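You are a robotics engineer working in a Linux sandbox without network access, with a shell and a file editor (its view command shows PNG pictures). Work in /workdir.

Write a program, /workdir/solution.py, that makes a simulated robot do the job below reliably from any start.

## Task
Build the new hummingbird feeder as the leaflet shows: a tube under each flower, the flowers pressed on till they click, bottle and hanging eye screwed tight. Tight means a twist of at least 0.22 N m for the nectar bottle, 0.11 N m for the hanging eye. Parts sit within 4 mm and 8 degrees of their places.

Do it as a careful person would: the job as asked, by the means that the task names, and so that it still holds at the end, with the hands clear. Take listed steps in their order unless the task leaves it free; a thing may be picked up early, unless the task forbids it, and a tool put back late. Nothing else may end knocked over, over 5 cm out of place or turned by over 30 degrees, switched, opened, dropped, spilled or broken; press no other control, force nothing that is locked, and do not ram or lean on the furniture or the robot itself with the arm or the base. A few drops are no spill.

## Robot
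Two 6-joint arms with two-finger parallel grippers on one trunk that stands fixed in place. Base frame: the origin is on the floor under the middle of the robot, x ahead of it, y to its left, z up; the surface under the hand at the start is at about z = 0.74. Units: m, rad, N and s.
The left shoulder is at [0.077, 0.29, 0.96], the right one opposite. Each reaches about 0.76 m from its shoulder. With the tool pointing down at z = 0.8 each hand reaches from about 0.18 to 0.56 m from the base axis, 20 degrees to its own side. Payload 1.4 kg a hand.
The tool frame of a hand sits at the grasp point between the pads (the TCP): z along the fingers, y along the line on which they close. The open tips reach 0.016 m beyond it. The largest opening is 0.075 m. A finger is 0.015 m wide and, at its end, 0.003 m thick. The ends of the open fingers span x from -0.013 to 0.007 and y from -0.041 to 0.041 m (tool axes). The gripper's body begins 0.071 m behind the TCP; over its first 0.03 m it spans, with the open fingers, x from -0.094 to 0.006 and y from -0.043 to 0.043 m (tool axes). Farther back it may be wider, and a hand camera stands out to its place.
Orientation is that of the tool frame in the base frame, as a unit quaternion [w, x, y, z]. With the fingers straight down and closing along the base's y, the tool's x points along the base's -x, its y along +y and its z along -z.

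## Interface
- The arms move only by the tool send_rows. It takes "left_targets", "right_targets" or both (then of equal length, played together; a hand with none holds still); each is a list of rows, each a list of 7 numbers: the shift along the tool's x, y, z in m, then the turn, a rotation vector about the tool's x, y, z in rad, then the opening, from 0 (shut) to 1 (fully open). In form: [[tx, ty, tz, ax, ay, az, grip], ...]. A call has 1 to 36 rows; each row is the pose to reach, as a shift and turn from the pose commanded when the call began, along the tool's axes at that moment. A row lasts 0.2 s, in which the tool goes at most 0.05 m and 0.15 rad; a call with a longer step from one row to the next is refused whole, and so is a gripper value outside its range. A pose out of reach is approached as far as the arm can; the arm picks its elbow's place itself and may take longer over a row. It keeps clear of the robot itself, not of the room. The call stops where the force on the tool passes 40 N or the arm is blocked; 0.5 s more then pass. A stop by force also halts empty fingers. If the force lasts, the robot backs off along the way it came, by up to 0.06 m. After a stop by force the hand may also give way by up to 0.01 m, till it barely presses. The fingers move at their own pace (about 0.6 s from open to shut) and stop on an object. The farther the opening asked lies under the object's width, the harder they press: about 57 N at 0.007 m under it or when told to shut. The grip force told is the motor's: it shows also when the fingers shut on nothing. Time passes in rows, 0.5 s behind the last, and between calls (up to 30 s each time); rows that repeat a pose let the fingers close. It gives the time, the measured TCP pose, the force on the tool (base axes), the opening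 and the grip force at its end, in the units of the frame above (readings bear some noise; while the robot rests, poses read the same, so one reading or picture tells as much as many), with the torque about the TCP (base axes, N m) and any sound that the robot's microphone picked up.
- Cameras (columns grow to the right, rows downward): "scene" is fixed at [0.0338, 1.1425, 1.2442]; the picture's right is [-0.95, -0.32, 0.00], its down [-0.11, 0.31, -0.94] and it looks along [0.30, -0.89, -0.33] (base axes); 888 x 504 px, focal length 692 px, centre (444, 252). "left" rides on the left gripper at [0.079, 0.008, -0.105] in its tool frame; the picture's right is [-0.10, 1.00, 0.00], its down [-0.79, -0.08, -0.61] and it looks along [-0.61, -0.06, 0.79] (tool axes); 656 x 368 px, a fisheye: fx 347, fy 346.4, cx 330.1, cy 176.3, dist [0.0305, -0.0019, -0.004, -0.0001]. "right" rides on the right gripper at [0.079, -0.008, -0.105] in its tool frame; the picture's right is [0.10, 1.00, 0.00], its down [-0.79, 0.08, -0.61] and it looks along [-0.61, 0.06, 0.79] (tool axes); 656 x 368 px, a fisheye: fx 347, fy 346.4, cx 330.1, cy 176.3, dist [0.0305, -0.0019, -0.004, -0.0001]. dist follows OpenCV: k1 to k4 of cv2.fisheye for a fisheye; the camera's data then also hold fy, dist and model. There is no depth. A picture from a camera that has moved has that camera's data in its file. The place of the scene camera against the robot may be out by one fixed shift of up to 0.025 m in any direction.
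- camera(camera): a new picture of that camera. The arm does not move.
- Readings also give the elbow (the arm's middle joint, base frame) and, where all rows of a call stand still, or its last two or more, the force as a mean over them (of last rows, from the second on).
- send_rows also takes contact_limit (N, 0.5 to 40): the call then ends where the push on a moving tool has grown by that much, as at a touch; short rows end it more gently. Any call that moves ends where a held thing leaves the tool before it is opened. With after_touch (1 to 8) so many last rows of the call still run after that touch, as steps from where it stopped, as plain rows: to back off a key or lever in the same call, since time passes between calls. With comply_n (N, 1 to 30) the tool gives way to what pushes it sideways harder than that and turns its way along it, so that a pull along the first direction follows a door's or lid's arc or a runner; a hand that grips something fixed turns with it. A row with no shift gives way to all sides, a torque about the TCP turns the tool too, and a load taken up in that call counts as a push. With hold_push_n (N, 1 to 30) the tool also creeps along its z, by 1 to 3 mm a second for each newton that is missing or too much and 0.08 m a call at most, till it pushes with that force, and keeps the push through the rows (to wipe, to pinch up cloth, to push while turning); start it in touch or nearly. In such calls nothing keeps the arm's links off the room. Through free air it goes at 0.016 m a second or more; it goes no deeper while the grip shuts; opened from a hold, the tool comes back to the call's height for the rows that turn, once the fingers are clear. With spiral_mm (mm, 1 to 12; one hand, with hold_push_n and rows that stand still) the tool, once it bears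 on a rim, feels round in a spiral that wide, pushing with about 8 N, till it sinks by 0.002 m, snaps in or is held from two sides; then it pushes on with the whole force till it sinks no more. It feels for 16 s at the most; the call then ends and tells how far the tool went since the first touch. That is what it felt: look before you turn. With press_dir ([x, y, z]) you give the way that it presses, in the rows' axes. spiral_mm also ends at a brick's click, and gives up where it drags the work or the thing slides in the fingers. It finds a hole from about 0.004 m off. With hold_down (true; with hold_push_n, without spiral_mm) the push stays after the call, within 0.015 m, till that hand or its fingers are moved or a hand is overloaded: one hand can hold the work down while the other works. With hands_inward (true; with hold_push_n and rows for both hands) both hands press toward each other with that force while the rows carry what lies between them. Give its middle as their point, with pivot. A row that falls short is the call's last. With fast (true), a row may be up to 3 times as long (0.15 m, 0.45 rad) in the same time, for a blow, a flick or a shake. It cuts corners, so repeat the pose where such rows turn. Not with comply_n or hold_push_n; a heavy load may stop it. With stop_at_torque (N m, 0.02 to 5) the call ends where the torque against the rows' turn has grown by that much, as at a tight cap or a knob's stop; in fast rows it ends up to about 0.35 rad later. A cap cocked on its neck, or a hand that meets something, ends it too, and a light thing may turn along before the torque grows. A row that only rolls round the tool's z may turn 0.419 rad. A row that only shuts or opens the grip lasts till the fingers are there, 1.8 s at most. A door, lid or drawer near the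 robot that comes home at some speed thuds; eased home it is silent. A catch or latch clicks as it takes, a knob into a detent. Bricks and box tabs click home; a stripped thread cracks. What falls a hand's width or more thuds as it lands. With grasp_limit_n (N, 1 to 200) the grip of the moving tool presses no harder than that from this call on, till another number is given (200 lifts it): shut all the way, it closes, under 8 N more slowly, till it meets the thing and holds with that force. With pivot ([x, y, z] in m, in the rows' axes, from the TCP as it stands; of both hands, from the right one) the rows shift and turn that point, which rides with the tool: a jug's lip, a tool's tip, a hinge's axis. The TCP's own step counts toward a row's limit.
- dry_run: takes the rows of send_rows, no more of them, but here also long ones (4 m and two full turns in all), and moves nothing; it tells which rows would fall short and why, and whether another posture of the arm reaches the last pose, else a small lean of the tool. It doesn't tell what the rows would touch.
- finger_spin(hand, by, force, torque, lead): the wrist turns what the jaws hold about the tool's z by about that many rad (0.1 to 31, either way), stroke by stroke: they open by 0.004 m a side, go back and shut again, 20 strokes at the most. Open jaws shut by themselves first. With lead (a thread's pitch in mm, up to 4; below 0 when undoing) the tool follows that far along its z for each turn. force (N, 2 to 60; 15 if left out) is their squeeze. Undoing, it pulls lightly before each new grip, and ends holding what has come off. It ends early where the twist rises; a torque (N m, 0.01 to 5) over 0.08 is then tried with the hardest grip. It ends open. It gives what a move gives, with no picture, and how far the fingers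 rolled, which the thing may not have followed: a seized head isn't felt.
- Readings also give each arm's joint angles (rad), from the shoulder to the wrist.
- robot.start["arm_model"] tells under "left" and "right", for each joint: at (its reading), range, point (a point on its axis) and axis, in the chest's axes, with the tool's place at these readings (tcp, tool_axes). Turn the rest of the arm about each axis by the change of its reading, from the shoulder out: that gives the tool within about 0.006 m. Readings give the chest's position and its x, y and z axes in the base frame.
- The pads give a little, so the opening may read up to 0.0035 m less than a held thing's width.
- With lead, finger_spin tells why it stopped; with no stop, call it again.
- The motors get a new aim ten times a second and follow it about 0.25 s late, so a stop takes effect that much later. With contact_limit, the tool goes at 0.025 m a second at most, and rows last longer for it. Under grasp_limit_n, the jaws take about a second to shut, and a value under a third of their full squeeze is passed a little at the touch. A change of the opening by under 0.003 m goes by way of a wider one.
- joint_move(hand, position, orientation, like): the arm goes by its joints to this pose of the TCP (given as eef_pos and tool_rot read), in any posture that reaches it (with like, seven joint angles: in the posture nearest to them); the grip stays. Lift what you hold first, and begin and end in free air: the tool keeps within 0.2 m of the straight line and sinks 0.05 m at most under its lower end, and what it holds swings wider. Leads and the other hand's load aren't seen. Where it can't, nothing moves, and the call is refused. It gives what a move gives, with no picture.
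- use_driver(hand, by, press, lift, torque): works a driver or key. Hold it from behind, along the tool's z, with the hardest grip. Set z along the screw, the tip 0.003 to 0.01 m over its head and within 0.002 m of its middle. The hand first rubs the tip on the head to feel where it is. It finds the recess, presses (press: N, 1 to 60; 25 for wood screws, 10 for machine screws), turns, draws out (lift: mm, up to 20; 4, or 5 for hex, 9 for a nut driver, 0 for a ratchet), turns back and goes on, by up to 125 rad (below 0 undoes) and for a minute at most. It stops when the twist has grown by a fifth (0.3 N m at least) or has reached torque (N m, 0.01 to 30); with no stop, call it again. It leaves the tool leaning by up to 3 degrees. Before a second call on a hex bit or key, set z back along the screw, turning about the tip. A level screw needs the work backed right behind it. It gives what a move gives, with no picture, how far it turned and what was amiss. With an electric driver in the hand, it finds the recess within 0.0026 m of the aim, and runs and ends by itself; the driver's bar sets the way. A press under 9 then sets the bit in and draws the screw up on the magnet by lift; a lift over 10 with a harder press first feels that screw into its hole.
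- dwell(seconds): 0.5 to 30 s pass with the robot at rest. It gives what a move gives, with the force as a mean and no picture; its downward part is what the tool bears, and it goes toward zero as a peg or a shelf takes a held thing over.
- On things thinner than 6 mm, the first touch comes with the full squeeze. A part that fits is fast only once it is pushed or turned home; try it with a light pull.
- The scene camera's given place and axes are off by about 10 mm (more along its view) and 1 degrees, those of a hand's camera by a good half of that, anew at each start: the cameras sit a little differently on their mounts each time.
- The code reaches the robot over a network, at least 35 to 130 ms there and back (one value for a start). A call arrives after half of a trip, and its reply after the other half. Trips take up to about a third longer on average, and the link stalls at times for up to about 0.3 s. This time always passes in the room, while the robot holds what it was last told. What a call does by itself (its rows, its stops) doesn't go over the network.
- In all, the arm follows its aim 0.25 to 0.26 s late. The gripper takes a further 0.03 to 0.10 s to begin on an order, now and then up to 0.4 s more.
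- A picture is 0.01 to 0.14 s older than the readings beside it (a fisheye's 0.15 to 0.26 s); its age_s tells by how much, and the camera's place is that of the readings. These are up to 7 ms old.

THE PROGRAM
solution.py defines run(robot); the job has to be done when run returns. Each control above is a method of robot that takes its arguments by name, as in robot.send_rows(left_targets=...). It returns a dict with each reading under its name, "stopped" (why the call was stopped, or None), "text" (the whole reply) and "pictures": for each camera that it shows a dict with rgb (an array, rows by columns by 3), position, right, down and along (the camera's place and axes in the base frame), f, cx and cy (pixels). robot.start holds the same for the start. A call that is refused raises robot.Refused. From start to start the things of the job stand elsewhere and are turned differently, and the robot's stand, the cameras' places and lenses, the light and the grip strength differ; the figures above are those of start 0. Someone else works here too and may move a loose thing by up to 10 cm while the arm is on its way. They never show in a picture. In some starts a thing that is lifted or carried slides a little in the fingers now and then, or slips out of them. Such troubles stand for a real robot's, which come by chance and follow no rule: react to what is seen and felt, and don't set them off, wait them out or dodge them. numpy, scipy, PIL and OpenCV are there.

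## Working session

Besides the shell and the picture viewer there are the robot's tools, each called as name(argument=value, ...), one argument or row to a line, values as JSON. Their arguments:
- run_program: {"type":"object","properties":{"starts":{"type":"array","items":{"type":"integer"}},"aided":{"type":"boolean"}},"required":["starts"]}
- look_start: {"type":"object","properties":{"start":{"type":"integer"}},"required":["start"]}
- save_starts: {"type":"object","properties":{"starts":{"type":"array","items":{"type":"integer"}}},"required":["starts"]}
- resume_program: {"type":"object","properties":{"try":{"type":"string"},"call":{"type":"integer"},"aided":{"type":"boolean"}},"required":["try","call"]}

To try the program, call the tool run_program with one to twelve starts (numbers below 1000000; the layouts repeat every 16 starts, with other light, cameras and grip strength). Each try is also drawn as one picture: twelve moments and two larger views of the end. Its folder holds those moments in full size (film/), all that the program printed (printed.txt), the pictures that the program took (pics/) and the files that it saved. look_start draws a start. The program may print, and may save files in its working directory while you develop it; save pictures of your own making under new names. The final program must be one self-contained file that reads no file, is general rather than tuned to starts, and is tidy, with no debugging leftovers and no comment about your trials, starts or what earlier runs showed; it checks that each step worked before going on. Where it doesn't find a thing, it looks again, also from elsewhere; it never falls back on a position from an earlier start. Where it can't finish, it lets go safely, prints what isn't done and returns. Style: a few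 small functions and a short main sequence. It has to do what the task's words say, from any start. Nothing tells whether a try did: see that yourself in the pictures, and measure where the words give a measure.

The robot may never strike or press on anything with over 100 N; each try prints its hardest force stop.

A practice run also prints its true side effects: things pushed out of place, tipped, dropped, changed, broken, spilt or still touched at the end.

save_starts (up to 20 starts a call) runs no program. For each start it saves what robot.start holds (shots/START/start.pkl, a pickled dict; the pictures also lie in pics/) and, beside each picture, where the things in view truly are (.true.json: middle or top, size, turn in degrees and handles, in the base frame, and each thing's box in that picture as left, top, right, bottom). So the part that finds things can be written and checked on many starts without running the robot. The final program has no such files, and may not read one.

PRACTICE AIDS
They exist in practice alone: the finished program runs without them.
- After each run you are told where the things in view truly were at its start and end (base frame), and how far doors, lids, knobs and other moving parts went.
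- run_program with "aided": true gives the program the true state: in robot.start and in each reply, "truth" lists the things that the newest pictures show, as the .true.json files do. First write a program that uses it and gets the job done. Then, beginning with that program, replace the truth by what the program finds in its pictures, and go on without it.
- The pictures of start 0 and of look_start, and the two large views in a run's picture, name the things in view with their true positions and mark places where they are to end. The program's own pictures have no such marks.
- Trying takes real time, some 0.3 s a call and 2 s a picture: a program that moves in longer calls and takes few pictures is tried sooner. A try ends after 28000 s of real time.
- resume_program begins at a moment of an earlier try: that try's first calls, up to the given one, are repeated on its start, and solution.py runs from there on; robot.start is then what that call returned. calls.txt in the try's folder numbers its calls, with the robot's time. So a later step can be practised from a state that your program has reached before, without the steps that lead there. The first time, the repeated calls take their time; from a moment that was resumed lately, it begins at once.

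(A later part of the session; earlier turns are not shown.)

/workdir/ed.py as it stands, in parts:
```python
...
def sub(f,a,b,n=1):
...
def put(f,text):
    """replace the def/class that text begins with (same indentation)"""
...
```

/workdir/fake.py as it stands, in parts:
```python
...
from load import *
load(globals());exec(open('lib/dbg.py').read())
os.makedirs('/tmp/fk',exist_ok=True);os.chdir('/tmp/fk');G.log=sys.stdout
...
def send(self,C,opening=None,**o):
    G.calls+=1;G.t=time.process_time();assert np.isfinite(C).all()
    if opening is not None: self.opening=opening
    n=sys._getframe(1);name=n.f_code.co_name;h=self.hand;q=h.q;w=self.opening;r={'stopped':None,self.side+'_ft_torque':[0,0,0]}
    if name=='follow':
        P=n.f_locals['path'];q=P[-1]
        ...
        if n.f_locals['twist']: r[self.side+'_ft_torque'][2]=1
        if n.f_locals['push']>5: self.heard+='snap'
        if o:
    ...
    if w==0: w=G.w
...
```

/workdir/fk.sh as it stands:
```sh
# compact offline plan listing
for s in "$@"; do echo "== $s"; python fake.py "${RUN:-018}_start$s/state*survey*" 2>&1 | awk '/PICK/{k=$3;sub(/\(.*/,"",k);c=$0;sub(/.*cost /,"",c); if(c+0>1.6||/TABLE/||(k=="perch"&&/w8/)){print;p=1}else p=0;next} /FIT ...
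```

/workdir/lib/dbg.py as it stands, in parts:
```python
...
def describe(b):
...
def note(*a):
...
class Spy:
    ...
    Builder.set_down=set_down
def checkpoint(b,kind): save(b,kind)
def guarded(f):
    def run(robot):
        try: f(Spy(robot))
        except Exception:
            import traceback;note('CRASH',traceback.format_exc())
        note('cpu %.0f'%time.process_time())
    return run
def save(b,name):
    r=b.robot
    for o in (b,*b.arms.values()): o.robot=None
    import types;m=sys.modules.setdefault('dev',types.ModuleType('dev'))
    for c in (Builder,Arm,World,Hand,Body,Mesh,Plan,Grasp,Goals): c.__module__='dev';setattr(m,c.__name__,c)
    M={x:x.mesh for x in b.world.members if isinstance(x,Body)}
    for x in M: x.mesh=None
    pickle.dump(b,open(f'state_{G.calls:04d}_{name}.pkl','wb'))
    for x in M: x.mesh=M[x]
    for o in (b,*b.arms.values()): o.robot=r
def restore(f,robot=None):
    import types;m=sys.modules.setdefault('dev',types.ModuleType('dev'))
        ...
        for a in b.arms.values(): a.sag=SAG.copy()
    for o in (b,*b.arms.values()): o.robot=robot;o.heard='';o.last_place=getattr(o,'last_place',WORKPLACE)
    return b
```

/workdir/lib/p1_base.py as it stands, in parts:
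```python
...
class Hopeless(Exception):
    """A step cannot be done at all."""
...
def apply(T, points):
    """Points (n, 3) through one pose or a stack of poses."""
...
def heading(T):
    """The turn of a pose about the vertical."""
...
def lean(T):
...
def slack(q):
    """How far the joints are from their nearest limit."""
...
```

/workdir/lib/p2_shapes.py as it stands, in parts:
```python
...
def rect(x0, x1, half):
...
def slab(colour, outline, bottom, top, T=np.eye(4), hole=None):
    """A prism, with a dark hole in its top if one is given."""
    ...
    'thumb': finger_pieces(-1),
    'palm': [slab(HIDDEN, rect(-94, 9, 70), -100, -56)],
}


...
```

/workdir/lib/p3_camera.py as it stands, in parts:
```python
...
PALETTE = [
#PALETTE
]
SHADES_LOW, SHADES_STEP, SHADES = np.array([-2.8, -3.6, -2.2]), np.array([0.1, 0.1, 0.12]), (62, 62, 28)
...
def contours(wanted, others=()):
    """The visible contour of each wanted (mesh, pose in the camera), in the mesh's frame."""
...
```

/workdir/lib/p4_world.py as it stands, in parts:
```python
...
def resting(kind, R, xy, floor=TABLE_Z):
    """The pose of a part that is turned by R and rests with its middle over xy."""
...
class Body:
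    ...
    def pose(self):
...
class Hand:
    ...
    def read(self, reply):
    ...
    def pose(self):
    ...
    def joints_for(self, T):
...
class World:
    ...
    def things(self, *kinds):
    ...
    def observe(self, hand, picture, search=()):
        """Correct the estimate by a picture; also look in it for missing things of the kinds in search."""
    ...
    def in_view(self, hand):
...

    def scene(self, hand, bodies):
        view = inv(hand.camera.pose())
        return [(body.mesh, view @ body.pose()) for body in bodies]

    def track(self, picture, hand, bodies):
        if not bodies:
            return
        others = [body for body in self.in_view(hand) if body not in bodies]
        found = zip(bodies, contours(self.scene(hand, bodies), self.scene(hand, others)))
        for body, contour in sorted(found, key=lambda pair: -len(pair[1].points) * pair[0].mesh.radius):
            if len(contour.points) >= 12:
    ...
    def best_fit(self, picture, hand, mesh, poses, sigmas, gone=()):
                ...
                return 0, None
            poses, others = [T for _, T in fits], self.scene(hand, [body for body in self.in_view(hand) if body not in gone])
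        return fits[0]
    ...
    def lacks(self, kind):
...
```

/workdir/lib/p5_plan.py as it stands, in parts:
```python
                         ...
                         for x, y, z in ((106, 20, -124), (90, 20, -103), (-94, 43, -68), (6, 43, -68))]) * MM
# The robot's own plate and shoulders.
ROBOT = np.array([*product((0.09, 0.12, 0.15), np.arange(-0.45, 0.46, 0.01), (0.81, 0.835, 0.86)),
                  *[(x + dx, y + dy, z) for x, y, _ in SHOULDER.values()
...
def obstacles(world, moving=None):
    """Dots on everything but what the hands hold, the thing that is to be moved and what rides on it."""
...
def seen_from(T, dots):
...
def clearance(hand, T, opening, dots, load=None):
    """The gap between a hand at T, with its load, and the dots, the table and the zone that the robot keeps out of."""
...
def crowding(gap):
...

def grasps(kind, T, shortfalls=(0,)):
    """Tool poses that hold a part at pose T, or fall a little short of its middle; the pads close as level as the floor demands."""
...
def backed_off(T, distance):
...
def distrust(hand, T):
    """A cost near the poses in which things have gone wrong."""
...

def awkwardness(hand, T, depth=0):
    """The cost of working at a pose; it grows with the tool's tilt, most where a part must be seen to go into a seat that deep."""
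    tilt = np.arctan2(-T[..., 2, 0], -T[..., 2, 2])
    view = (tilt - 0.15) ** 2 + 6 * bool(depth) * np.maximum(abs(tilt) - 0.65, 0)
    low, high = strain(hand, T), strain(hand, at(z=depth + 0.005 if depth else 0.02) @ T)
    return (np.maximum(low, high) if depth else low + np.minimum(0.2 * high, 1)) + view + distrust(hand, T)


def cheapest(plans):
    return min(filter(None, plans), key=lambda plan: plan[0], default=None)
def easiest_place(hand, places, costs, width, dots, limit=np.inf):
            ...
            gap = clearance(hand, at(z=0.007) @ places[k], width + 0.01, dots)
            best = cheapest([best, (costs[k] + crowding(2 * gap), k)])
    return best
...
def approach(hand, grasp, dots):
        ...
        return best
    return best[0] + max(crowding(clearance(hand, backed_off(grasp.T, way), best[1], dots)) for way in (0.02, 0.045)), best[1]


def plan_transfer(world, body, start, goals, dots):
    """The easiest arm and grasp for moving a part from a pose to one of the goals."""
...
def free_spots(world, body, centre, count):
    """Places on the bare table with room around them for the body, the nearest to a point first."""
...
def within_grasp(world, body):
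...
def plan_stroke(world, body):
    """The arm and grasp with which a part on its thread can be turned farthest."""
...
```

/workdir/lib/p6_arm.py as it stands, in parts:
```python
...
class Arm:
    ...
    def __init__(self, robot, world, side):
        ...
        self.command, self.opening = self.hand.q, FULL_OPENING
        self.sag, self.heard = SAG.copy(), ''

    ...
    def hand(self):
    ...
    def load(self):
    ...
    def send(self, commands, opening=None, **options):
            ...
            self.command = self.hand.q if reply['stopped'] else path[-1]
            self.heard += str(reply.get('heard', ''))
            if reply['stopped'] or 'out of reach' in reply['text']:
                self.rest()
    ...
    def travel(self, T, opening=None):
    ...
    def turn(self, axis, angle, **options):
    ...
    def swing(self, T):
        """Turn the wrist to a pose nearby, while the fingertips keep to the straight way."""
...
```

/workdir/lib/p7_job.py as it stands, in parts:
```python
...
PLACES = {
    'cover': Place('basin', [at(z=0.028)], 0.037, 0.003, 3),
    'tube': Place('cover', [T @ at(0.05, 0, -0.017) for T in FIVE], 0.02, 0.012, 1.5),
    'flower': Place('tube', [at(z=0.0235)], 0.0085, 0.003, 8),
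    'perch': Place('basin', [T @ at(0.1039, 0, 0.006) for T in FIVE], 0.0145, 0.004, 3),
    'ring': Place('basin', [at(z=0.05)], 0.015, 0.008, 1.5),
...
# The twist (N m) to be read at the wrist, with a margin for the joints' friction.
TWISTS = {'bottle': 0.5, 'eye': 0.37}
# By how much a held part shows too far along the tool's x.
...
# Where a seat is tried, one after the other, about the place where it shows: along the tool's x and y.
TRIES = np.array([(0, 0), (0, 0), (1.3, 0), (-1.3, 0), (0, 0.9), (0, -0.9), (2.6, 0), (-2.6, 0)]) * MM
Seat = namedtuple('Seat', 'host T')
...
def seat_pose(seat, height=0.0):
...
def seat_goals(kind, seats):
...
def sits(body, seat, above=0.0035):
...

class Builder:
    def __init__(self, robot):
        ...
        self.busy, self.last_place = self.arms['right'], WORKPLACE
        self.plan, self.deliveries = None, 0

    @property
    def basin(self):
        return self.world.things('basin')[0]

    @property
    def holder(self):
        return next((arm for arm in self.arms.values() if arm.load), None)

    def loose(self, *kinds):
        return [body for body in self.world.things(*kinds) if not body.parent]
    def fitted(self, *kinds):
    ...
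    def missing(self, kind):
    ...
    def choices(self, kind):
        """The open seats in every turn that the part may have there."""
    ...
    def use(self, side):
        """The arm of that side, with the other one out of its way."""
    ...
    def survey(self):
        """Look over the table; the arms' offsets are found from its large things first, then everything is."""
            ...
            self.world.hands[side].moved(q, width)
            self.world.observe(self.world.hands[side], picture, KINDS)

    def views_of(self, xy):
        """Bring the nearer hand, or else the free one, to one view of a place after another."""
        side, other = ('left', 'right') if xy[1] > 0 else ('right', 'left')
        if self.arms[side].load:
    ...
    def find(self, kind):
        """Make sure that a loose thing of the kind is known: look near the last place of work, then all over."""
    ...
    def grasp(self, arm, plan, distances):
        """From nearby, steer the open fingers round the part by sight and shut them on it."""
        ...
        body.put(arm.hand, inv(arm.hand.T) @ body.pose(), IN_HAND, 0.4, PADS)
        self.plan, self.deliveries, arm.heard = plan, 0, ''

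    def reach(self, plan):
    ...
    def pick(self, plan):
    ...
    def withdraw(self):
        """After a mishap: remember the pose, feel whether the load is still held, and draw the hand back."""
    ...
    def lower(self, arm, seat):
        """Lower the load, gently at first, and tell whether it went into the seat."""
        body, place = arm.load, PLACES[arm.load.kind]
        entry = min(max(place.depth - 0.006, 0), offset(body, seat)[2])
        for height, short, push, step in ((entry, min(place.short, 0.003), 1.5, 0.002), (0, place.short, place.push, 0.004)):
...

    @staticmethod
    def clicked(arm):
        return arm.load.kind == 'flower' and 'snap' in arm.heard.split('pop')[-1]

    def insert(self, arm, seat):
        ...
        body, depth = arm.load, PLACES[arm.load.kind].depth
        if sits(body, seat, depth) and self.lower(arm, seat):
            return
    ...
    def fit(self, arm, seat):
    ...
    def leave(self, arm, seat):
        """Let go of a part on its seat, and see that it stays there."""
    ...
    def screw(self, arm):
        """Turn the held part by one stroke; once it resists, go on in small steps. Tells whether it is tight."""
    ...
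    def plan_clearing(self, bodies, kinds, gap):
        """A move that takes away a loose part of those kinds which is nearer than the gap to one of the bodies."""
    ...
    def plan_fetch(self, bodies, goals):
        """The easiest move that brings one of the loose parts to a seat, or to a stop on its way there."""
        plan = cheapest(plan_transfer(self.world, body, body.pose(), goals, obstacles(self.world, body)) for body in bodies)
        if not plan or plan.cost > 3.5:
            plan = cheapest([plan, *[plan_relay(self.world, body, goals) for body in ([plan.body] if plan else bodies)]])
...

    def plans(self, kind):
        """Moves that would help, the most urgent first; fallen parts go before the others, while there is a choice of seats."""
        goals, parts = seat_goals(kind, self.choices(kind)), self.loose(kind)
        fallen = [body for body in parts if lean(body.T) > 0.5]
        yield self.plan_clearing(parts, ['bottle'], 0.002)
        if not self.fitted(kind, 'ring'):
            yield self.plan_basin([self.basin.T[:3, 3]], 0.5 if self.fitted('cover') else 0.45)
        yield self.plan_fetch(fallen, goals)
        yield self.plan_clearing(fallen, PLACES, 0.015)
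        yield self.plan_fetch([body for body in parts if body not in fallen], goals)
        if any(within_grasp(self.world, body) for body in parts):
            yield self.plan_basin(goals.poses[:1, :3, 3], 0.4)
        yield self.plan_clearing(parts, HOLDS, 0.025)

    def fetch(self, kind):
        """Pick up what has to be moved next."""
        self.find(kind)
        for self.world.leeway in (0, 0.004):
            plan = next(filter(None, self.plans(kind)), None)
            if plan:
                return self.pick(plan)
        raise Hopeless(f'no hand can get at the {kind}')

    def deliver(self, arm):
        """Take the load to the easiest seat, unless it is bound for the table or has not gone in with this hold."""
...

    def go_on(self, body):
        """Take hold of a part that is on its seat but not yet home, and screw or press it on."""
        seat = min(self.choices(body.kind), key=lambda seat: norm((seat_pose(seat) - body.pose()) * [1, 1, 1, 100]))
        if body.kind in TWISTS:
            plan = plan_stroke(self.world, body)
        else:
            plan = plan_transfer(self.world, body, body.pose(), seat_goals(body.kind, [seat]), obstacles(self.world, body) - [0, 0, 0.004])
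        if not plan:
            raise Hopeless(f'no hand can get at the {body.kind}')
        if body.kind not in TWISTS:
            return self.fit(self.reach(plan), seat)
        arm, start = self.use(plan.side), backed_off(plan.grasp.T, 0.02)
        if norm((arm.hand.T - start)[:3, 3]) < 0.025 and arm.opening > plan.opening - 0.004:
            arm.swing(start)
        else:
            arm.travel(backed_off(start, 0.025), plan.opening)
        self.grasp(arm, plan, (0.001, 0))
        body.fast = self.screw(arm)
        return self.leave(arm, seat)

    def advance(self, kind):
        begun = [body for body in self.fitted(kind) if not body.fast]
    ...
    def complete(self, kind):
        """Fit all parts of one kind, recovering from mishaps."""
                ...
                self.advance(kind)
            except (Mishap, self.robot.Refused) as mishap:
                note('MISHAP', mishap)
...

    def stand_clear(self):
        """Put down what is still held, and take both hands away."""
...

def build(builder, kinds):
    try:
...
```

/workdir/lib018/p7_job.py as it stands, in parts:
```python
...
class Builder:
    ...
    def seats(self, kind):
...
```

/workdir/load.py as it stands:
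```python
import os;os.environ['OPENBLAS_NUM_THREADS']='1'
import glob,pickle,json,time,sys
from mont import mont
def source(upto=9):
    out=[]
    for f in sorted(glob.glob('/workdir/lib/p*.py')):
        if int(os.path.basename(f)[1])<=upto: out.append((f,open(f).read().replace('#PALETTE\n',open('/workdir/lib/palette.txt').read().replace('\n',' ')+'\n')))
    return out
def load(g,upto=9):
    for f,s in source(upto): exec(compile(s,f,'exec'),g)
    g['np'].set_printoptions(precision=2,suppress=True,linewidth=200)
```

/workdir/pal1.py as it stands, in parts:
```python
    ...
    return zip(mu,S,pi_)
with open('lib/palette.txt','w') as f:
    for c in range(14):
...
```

```bash
cd /workdir && cp -r lib lib023 && cat > e.py <<'E'
from ed import *
sub('p2',"""    'palm': [slab(HIDDEN, rect(-94, 9, 70), -100, -56)],
""","""    'palm': [slab(HIDDEN, rect(-94, 9, 70), -100, -56)],
    'plate': [slab(HIDDEN, rect(0, 155, 455), 810, 865)],
""")
put('p4','''
    def scene(self, hand, bodies):
        view = inv(hand.camera.pose())
        return [(body.mesh, view @ body.pose()) for body in bodies]

    def scene_without(self, hand, bodies):
        """All that may hide the bodies from the hand's camera or show behind them."""
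        others = [body for body in self.in_view(hand) if body not in bodies]
        return self.scene(hand, others) + [(MESH['plate'], inv(hand.camera.pose()))]
''')
sub('p4',"""        others = [body for body in self.in_view(hand) if body not in bodies]
        found = zip(bodies, contours(self.scene(hand, bodies), self.scene(hand, others)))
""","""        found = zip(bodies, contours(self.scene(hand, bodies), self.scene_without(hand, bodies)))
""")
sub('p4',"self.scene(hand, [body for body in self.in_view(hand) if body not in gone])","self.scene_without(hand, gone)")
sub('p5',"product((0.09, 0.12, 0.15), np.arange(-0.45, 0.46, 0.01), (0.81, 0.835, 0.86))","product(np.linspace(0.09, 0.15, 6), np.arange(-0.45, 0.46, 0.01), (0.81, 0.835, 0.86))")
sub('p5','''def grasps(kind''','''def blindness(T, dots):
    """A cost for a pose in which something stands between the camera and the fingertips."""
    x, y, z = seen_from(T @ SIGHT_LINE, dots)
    return 5 * ((np.hypot(x, y) < 0.01) & (z > 0) & (z < 0.115)).any()


def grasps(kind''')
sub('p5',"""# The robot's own plate""","""# From the camera along z to what the fingertips hold.
SIGHT_LINE = at(0.0795, 0, -0.1055) @ turn(y=-0.53)
# The robot's own plate""")
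sub('p5',"best = cheapest([best, (costs[k] + crowding(2 * gap), k)])","best = cheapest([best, (costs[k] + crowding(2 * gap) + blindness(at(z=0.007) @ places[k], dots), k)])")
sub('p5',"""    return best[0] + max(crowding(clearance(hand, backed_off(grasp.T, way), best[1], dots)) for way in (0.02, 0.045)), best[1]
""","""    on_the_way = max(crowding(clearance(hand, backed_off(grasp.T, way), best[1], dots)) for way in (0.02, 0.045))
    return best[0] + on_the_way + blindness(grasp.T, dots), best[1]
""")
put('p5','''
def awkwardness(hand, T, depth=0):
    """The cost of working at a pose; to set a part into a seat that deep, the camera must look down and the elbow be bent."""
    tilt = np.arctan2(-T[..., 2, 0], -T[..., 2, 2])
    cost = (tilt - 0.15) ** 2 + distrust(hand, T)
    if not depth:
        return cost + strain(hand, T) + np.minimum(0.2 * strain(hand, at(z=0.02) @ T), 1)
    return cost + np.maximum(strain(hand, T), strain(hand, at(z=depth + 0.005) @ T, 0.2)) + 10 * np.maximum(abs(tilt) - 0.6, 0)
''')
put('p5','''
def strain(hand, T, reserve=0.0):
    """A cost that grows near the arm's limits and is endless beyond them; a reserve keeps the elbow bent by that much more."""
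    q = hand.joints_for(T)
    stretch = np.interp(q[..., 2] - reserve, (0.22, 0.42, 0.7, 0.9), (8, 3, 0.3, 0))
    cost = 0.1 * q[..., 5] ** 2 + np.maximum(0.3 - slack(q), 0) * 2 + stretch
    return np.where((slack(q) > 0.06) & (q[..., 2] > 0.42), cost, np.inf)
''')
sub('p7',"[(0, 0), (0, 0), (1.3, 0), (-1.3, 0), (0, 0.9), (0, -0.9), (2.6, 0), (-2.6, 0)]","[(0, 0), (0, 0), (-1.3, 0), (1.3, 0), (-2.6, 0), (2.6, 0), (0, 0.9), (0, -0.9), (-4, 0), (4, 0)]")
sub('p7',"'eye': 0.37","'eye': 0.34")
put('p7','''
    def plan_basin(self, points, sides, limit):
        """A move of the basin that brings some of its points within easy reach of those arms, if they are not and there is room."""
        def distance(T):
            return min(norm((apply(T @ inv(self.basin.T), points) - SHOULDER[side])[:, :2], axis=1).mean() for side in sides)

        if distance(self.basin.T) < limit:
            return None
        stops = [resting('basin', turn(z=heading(self.basin.T) + yaw), xy)
                 for xy in free_spots(self.world, self.basin, WORKPLACE, 2) for yaw in ALL_ROUND[::2] if abs(xy[1]) < 0.17]
        stops = np.array([T for T in stops if distance(T) < distance(self.basin.T) - 0.05])
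        goals = Goals(stops, np.array([15 * distance(T) for T in stops]), 0)
        return plan_transfer(self.world, self.basin, self.basin.T, goals, obstacles(self.world, self.basin))
''')
sub('p7',"plan.cost > 3.5","plan.cost > 2.5")
put('p7','''
    def plans(self, kind):
        """Moves that would help, the most urgent first; fallen parts go before the others, while there is a choice of seats."""
        goals, parts = seat_goals(kind, self.choices(kind)), self.loose(kind)
        fallen = [body for body in parts if lean(body.T) > 0.5]
        yield self.plan_clearing(parts, ['bottle'], 0.002)
        if not self.fitted(kind, 'ring'):
            yield self.plan_basin([self.basin.T[:3, 3]], SHOULDER, 0.5 if self.fitted('cover') else 0.45)
        yield self.plan_fetch(fallen, goals)
        yield self.plan_clearing(fallen, PLACES, 0.015)
        plan = self.plan_fetch([body for body in parts if body not in fallen], goals)
        if (not plan or plan.cost > 3) and not self.fitted('ring') and any(within_grasp(self.world, body) for body in parts):
            yield self.plan_basin(goals.poses[:, :3, 3], [plan.side] if plan else SHOULDER, 0.55 if plan else 0.4)
        yield plan
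        yield self.plan_clearing(parts, HOLDS, 0.025)
''')
E
python e.py && sed -i 's/for b,q,(m,T),c in zip(r\[.B.\],r\[.Q.\],S,contours(S))/for b,q,(m,T),c in zip(r["B"],r["Q"],S,contours(S,[(MESH["plate"],inv(r["cam"]))]))/' view.py && RUN=023 python mv.py 3 1 -- 40:316 40:318 40:327 43:193 43:200 40:150; (RUN=023 sh fk.sh 34 35 37 38 > /tmp/a.txt &  RUN=023 sh fk.sh 40 42 43 > /tmp/b.txt; RUN=021 sh fk.sh 33 36 >> /tmp/b.txt; wait); cat /tmp/a.txt /tmp/b.txt
```

```text
== 34
105 t2 PICK tube(401 245 756 l0 h0 c2) left tilt 35 w14 o33 cost 2.0 
111 t2 FIT [518.6 -63.3] left tilt 35 r580 q3 1.19 q5 -0.2 q6 -0.2
119 t2 PICK basin(501 -17 773 l0 h3 c2) left tilt 21 w18 o37 cost 6.7 TO TABLE
125 t2 SET [395.0 -15.0] lean 0 left tilt 21 r456 q3 1.63 q5 -0.1 q6 -0.0
160 t3 PICK flower(281 -347 749 l0 h32 c2) right tilt 0 w31 o50 cost 1.8 
166 t3 FIT [412.7 -61.8] right tilt -0 r425 q3 1.16 q5 -0.0 q6 -0.1
174 t3 PICK flower(510 -487 749 l0 h62 c2) right tilt 14 w30 o49 cost 1.8 
180 t4 FIT [444.9 -12.7] right tilt 14 r478 q3 1.21 q5 -0.0 q6 0.0
286 t5 PICK bottle(608 -94 766 l90 h84 c2) right tilt -14 w56 o75 cost 4.7 TO TABLE
292 t6 SET [462.4 -266.8] lean 90 right tilt -14 r421 q3 1.98 q5 -0.2 q6 1.8
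298 t6 PICK bottle(470 -200 767 l90 h84 c2) right tilt -14 w56 o75 cost 2.8 TO TABLE
304 t8 SET [445.0 -210.0] lean 0 right tilt 76 r388 q3 2.49 q5 1.0 q6 0.5
503 t10 END missing {}
== 35
131 t2 PICK flower(408 -365 749 l0 h75 c2) right tilt 35 w30 o49 cost 1.7 
137 t2 FIT [489.3 100.3] right tilt 35 r582 q3 0.91 q5 -0.1 q6 -0.2
145 t2 PICK flower(539 -294 749 l0 h44 c2) right tilt 35 w30 o49 cost 2.0 
151 t3 FIT [552.0 28.9] right tilt 35 r587 q3 0.87 q5 -0.0 q6 -0.1
159 t3 PICK flower(541 -217 749 l0 h99 c2) right tilt 14 w30 o49 cost 2.4 TO TABLE
165 t9 SET [505.0 -115.0] lean 0 right tilt 14 r479 q3 1.10 q5 0.1 q6 0.2
186 t9 PICK flower(692 88 749 l0 h53 c2) left tilt 49 w30 o49 cost 5.4 TO TABLE
192 t11 SET [380.0 105.0] lean 0 left tilt 49 r369 q3 2.52 q5 0.4 q6 0.3
227 t11 PICK perch(423 -162 765 l0 h89 c2) left tilt 35 w56 o75 cost 2.1 
234 t11 FIT [442.9 127.8] left tilt 35 r415 q3 2.12 q5 0.1 q6 0.1
242 t11 PICK basin(532 75 773 l0 h5 c2) left tilt 28 w18 o37 cost 8.8 TO TABLE
248 t12 SET [520.0 80.0] lean 0 left tilt 28 r508 q3 1.11 q5 0.4 q6 1.0
269 t12 PICK perch(422 -300 765 l0 h89 c2) right tilt 42 w8 o27 cost 6.7 
275 t13 FIT [596.4 9.5] right tilt 42 r614 q3 0.80 q5 -0.2 q6 -0.3
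283 t13 PICK perch(422 -254 765 l0 h89 c2) right tilt 28 w8 o27 cost 8.4 
289 t15 FIT [416.8 92.1] right tilt 28 r527 q3 1.08 q5 -0.3 q6 -0.6
414 t16 PICK eye(713 -248 760 l0 h-83 c2) right tilt 52 w28 o47 cost 3.3 TO TABLE
421 t16 SET [380.0 -45.0] lean 0 right tilt 52 r403 q3 2.42 q5 0.1 q6 0.1
541 t17 END missing {}
== 37
340 t5 PICK moat(705 154 753 l0 h3 c2) left tilt 49 w52 o70 cost 2.5 TO TABLE
347 t7 SET [465.0 -25.0] lean 0 left tilt 49 r513 q3 1.93 q5 -0.1 q6 -0.1
473 t7 END missing {}
== 38
30 t0 PICK cover(710 388 751 l0 h62 c2) left tilt 42 w38 o57 cost 2.3 
37 t1 FIT [460.1 48.8] left tilt 42 r468 q3 1.93 q5 0.5 q6 0.6
233 t3 PICK basin(460 49 773 l0 h-9 c2) left tilt 7 w18 o37 cost 6.6 TO TABLE
240 t4 SET [420.0 40.0] lean 0 left tilt 7 r444 q3 1.41 q5 0.1 q6 1.3
275 t5 PICK ring(237 387 743 l0 h-3 c2) left tilt -14 w36 o55 cost 1.8 
282 t5 FIT [420.0 40.0] left tilt -14 r444 q3 1.22 q5 -0.2 q6 1.2
290 t5 PICK bottle(605 -189 795 l42 h2 c2) right tilt 21 w56 o75 cost 2.6 TO TABLE
297 t6 SET [415.0 -345.0] lean 0 right tilt 63 r351 q3 2.64 q5 -0.9 q6 -0.6
390 t8 PICK eye(296 -32 762 l0 h-171 c2) right tilt 28 w28 o41 cost 2.2 
397 t8 FIT [420.0 40.0] right tilt 28 r491 q3 1.19 q5 -0.1 q6 -0.1
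504 t9 END missing {}
== 40
160 t5 PICK flower(192 -22 749 l0 h86 c2) left tilt -21 w31 o50 cost 2.8 
167 t8 FIT [356.2 85.0] left tilt -21 r367 q3 1.39 q5 0.3 q6 -0.7
175 t8 PICK flower(206 -183 749 l0 h42 c2) right tilt -14 w31 o44 cost 4.1 
182 t11 FIT [397.7 43.5] right tilt -14 r482 q3 1.10 q5 0.2 q6 -1.4
401 t15 HOPELESS eye no eye is to be seen
402 t15 END missing {'eye': 1}
== 42
31 t0 PICK cover(593 83 751 l0 h6 c2) left tilt 35 w38 o57 cost 1.9 
38 t1 FIT [476.1 -150.2] left tilt 35 r608 q3 0.89 q5 -0.0 q6 0.0
260 t4 PICK ring(694 355 743 l0 h-1 c2) left tilt 42 w36 o55 cost 2.4 
267 t4 FIT [476.1 -150.2] left tilt 42 r608 q3 1.13 q5 0.2 q6 0.2
340 t5 PICK moat(767 159 753 l0 h-1 c2) left tilt 56 w52 o70 cost 5.9 TO TABLE
347 t7 SET [450.0 75.0] lean 0 left tilt 56 r441 q3 1.88 q5 0.9 q6 1.2
481 t8 END missing {}
== 43
45 t1 PICK flower(254 -62 749 l0 h74 c2) right tilt -7 w30 o49 cost 0.7 TO TABLE
51 t1 SET [380.0 -300.0] lean 0 right tilt -7 r320 q3 1.75 q5 -0.0 q6 -0.1
57 t1 PICK tube(281 -58 746 l83 h-99 c2) right tilt 21 w14 o33 cost 4.1 TO TABLE
63 t8 SET [262.4 -154.5] lean 83 right tilt 21 r229 q3 2.64 q5 -0.3 q6 -0.9
69 t8 PICK tube(260 -170 746 l83 h-99 c2) right tilt 42 w14 o33 cost 4.1 
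75 t14 FIT [447.3 -71.5] right tilt -41 r450 q3 1.04 q5 -0.7 q6 1.2
125 t16 PICK tube(191 -78 756 l0 h-1 c2) right tilt -21 w14 o33 cost 2.9 
131 t20 FIT [471.4 -125.2] right tilt -21 r447 q3 1.20 q5 0.3 q6 -1.2
265 t22 PICK perch(296 -344 765 l0 h92 c2) right tilt 14 w56 o75 cost 2.2 
271 t22 FIT [433.7 -218.2] right tilt 14 r382 q3 1.78 q5 -0.3 q6 -1.5
294 t22 PICK basin(422 -115 773 l0 h60 c2) right tilt 7 w18 o37 cost 0.1 TO TABLE
301 t22 SET [405.0 -40.0] lean 0 right tilt 7 r430 q3 1.38 q5 -0.0 q6 0.1
307 t22 PICK bottle(347 -216 766 l89 h-177 c2) right tilt 21 w56 o75 cost 3.2 TO TABLE
313 t24 SET [300.0 -190.0] lean 0 right tilt -68 r260 q3 2.23 q5 -1.1 q6 0.9
512 t27 END missing {}
== 33
121 t2 PICK basin(505 -6 773 l0 h-2 c2) left tilt 21 w18 o37 cost 6.2 TO TABLE
127 t2 SET [375.0 40.0] lean 0 left tilt 21 r405 q3 1.86 q5 -0.0 q6 -0.1
264 t4 PICK perch(325 -294 765 l0 h92 c2) right tilt 21 w56 o75 cost 3.0 
270 t4 FIT [409.9 137.9] right tilt 21 r557 q3 0.72 q5 -0.1 q6 -0.4
487 t7 END missing {}
== 36
76 t1 PICK tube(720 262 756 l0 h-0 c2) left tilt 35 w14 o33 cost 2.1 
83 t2 FIT [495.6 -83.0] left tilt 35 r575 q3 1.36 q5 0.1 q6 0.2
91 t2 PICK tube(654 -45 756 l0 h-1 c2) right tilt 42 w14 o33 cost 2.9 
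98 t4 FIT [508.1 -177.3] right tilt 42 r459 q3 2.10 q5 0.1 q6 0.1
106 t4 PICK basin(487 -132 773 l0 h8 c2) right tilt 7 w18 o37 cost 7.5 TO TABLE
112 t6 SET [400.0 -110.0] lean 0 right tilt 7 r388 q3 1.70 q5 -0.1 q6 -0.8
118 t6 PICK tube(716 123 756 l0 h0 c2) left tilt 56 w14 o33 cost 7.2 TO TABLE
125 t8 SET [397.9 323.7] lean 90 left tilt -34 r321 q3 2.44 q5 -0.6 q6 1.6
131 t9 PICK tube(390 310 746 l90 h-120 c2) right tilt 52 w14 o33 cost 2.9 
138 t10 FIT [369.5 -70.4] right tilt -38 r383 q3 1.87 q5 0.7 q6 -1.4
188 t11 PICK flower(702 -281 749 l0 h49 c2) right tilt 42 w30 o49 cost 2.3 
194 t11 FIT [401.4 -160.0] right tilt 42 r363 q3 2.51 q5 0.1 q6 0.2
202 t11 PICK flower(756 -449 749 l0 h84 c2) right tilt 52 w30 o49 cost 12.8 TO TABLE
208 t12 SET [435.0 -265.0] lean 0 right tilt 52 r359 q3 2.70 q5 -0.0 q6 0.0
378 t14 PICK moat(769 203 753 l0 h-3 c2) left tilt 54 w52 o70 cost 3.0 TO TABLE
385 t16 SET [500.0 245.0] lean 0 left tilt 54 r437 q3 2.44 q5 0.4 q6 0.3
471 t17 END missing {}
```

View /workdir/v/m.png

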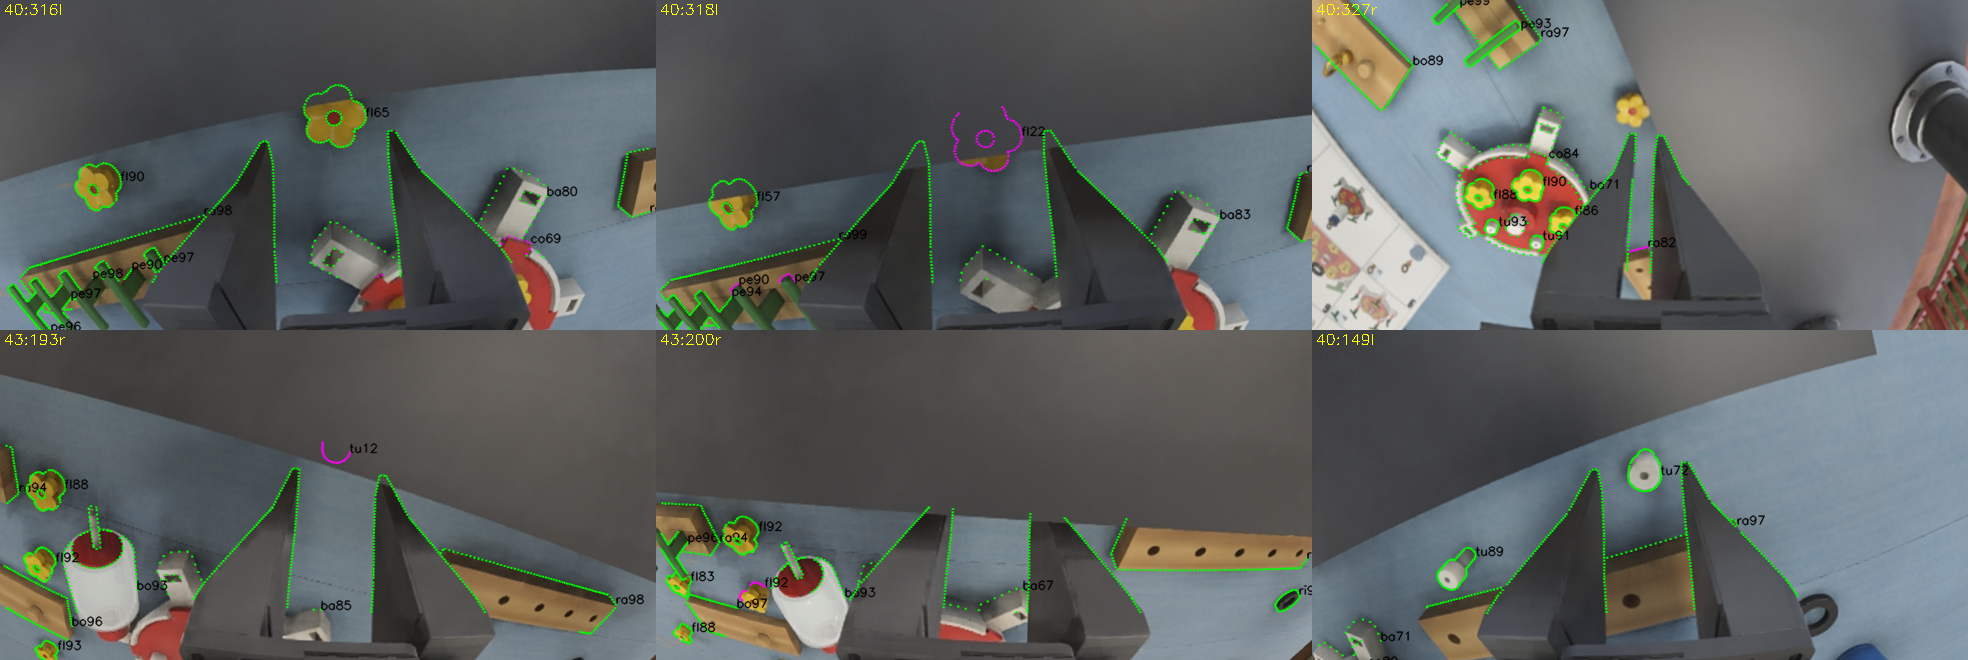

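```bash
cd /workdir && grep -ho "'heard': '[^']*'" runs/0{18,19,20,21,22,23}*/log.txt | sort | uniq -c; cat > e.py <<'E'
from ed import *
sub('p2',"rect(0, 155, 455), 810, 865","rect(0, 166, 460), 810, 865")
sub('p6',"self.sag, self.heard = SAG.copy(), ''","self.sag, self.clicks = SAG.copy(), 0")
sub('p6',"""            self.heard += str(reply.get('heard', ''))
""","""            heard = str(reply.get('heard'))
            self.clicks += heard.count('snap') - heard.count('pop')
""")
sub('p7',"self.plan, self.deliveries = None, 0","self.plan, self.deliveries, self.earlier_clicks = None, 0, 0")
sub('p7',"self.plan, self.deliveries, arm.heard = plan, 0, ''","self.plan, self.deliveries, self.earlier_clicks = plan, 0, self.clicks")
sub('p7',"""    def loose(self""",'''    @property
    def clicks(self):
        """How many flowers have been heard to click on and not to pop off again."""
        return sum(arm.clicks for arm in self.arms.values())

    def loose(self''')
sub('p7',"""    @staticmethod
    def clicked(arm):
        return arm.load.kind == 'flower' and 'snap' in arm.heard.split('pop')[-1]
""","""    def clicked(self, arm):
        self.earlier_clicks = min(self.earlier_clicks, self.clicks)
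        return arm.load.kind == 'flower' and self.clicks > self.earlier_clicks
""")
sub('p7',"""        entry = min(max(place.depth""","""        if self.clicked(arm):
            return True
        entry = min(max(place.depth""")
sub('p7',"        if sits(body, seat, depth) and self.lower(arm, seat):","        if (sits(body, seat, depth) and self.lower(arm, seat)) or body.fast:")
put('p7','''
    def go_on(self, body):
        """Take hold of a part that is on its seat but not yet home, and screw or press it on."""
        seat = min(self.choices(body.kind), key=lambda seat: norm((seat_pose(seat) - body.pose()) * [1, 1, 1, 100]))
        return self.screw_on(body, seat) if body.kind in TWISTS else self.press_on(body, seat)

    def press_on(self, body, seat):
        plan = plan_transfer(self.world, body, body.pose(), seat_goals(body.kind, [seat]), obstacles(self.world, body) - [0, 0, 0.004])
        self.fit(self.reach(required(plan, body.kind)), seat)

    def screw_on(self, body, seat):
        plan = required(plan_stroke(self.world, body), body.kind)
        arm, start = self.use(plan.side), backed_off(plan.grasp.T, 0.02)
        if norm((arm.hand.T - start)[:3, 3]) < 0.025 and arm.opening > plan.opening - 0.004:
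            arm.swing(start)
        else:
            arm.travel(backed_off(start, 0.025), plan.opening)
        self.grasp(arm, plan, (0.001, 0))
        body.fast = self.screw(arm)
        self.leave(arm, seat)
''')
put('p7','''
    def fetch(self, kind):
        """Pick up what has to be moved next; if nothing can be, allow the fingers to brush past things."""
        self.find(kind)
        for self.world.leeway in (0, 0.004):
            plan = next(filter(None, self.plans(kind)), None)
            if plan:
                break
        self.pick(required(plan, kind))
''')
sub('p7','''class Builder:''','''def required(plan, kind):
    if not plan:
        raise Hopeless(f'no hand can get at the {kind}')
    return plan


class Builder:''')
sub('p7','''    def stand_clear(self):''','''    def secure_flowers(self):
        """If a flower has popped off its catch, press on one after the other until it clicks again."""
        flowers = sorted(self.fitted('flower'), key=lambda body: -body.T[2, 3])
        for body in flowers * 2:
            try:
                if self.clicks < len(flowers):
                    self.press_on(body, Seat(self.basin, body.T))
            except (Mishap, Hopeless, self.robot.Refused):
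                with suppress(Mishap, self.robot.Refused):
                    self.withdraw()

    def stand_clear(self):''')
s=open('lib/p7_job.py').read();s=s[:s.index('def build(')]+'''def run(robot):
    builder = Builder(robot)
    try:
        builder.survey()
        checkpoint(builder, 'survey')
        for kind in PLACES:
            builder.complete(kind)
            builder.secure_flowers()
    except (Hopeless, Mishap, robot.Refused) as reason:
        print(f'Cannot go on: {reason}.')
    finally:
        builder.stand_clear()
    left = [f'{builder.missing(kind)} x {kind}' for kind in PLACES if builder.missing(kind)]
    left += ['a flower has not clicked'] * (builder.clicks < len(builder.fitted('flower')))
    print(f'Not done: {", ".join(left)}.' if left else 'The feeder is built.')
''';open('lib/p7_job.py','w').write(s)
sub('p7',"""            self.world.observe(self.world.hands[side], picture, KINDS)

    def views_of""","""            self.world.observe(self.world.hands[side], picture, KINDS)
        self.find('basin')
        self.basin.fast = True

    def views_of""")
sub('dbg',"def checkpoint(b,kind): save(b,kind)","""def checkpoint(b,kind):
    if kind=='survey': note('SURVEY',{k:len(b.world.things(k)) for k in KINDS if b.world.lacks(k)},*[describe(x) for x in b.world.things() if x.credit<2 or lean(x.pose())>.2 or x.kind=='basin'])
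    save(b,kind)
def build(b,kinds):
    b.basin.fast=True
    for kind in kinds:
        try: b.complete(kind);b.secure_flowers()
        except Hopeless as e:
            note('HOPELESS',kind,e);b.stand_clear()
    b.stand_clear();note('END missing',{k:int(b.missing(k)) for k in PLACES if b.missing(k)})""")
sub('dbg',"o.heard='';","")
sub('dbg',"    return b\n","    if 'earlier_clicks' not in vars(b):\n        b.earlier_clicks=b.arms['left'].clicks=0;b.arms['right'].clicks=len(b.fitted('flower'))\n    return b\n")
E
python e.py; sed -i "s/if n.f_locals\['push'\]>5: self.heard+='snap'/if n.f_locals['push']>5 and self.load.kind=='flower': self.clicks+=1/" fake.py
cat > build.py <<'E'
# build.py [dev [extra.py]]
import sys,re,textwrap,glob
parts=[open(f).read().rstrip('\n') for f in sorted(glob.glob('lib/p*.py'))]
s='\n\n\n'.join(parts).replace('#PALETTE\n',open('lib/palette.txt').read().rstrip('\n')+'\n')+'\n'
if len(sys.argv)>1:
    s+='\nimport pickle,sys,time,os,glob\n'+open('lib/dbg.py').read().split('def restore')[0]+(open(sys.argv[2]).read() if len(sys.argv)>2 else '')+'\nrun=guarded(run)\n'
else:
    s=re.sub(r'^ *(note|checkpoint)\(.*\n','',s,flags=re.M).replace(' as mishap:',':')
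open('solution.py','w').write(s);compile(s,'solution.py','exec');print(len(s.splitlines()),'lines')
E
python build.py; head -c 900 lib/palette.txt; wc lib/palette.txt; python build.py dev; python -c "import solution"; RUN=023 sh fk.sh 44
```

```text
      6 'heard': 'pop'
     96 'heard': 'snap'
      4 'heard': 'thud'
      1 'heard': 'thud, thud'
      1 'heard': 'thud, thud, thud'
1902 lines
    (TABLE, (0.08, -0.06, -0.14), (0.18, -0.11, 0.15, -0.01, -0.01, 0.17)),
    (WHITE, (0.7, -0.64, -0.04), (0.15, -0.12, 0.14, 0.04, 0.01, 0.19)),
    (WHITE, (0.8, -0.72, 0.42), (0.11, -0.06, 0.11, 0.04, -0.01, 0.15)),
    (RED, (2.59, -0.94, 0.32), (0.14, -0.11, 0.15, 0.03, -0.03, 0.1)),
    (YELLOW, (1.36, -2.6, 0.38), (0.17, -0.04, 0.22, -0.08, -0.09, 0.19)),
    (GREEN, (-1.13, -2.0, -0.15), (0.29, 0.05, 0.17, -0.08, 0.05, 0.17)),
    (BLACK, (0.71, -0.5, -0.74), (0.16, -0.12, 0.15, 0.07, -0.03, 0.2)),
    (BLUE, (-1.0, 1.1, -0.05), (0.35, -0.2, 0.16, 0.0, 0.0, 0.15)),
    (NAVY, (-1.22, 1.31, -0.6), (0.35, -0.2, 0.16, 0.0, 0.0, 0.25)),
    (BRASS, (1.39, -2.18, 0.0), (0.16, -0.13, 0.18, 0.05, -0.06, 0.25)),
    (WOOD, (1.4, -1.66, 0.17), (0.16, -0.07, 0.18, 0.0, -0.06, 0.22)),
    (GREY, (0.79, -0.44, -0.49), (0.22, -0.16, 0.18, 0.08, -0.01, 0.2)),
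    (GLASS, (0.66, -0.53, 0.39)  17  170 1222 lib/palette.txt
2004 lines
== 44
469 t6 END missing {}
```

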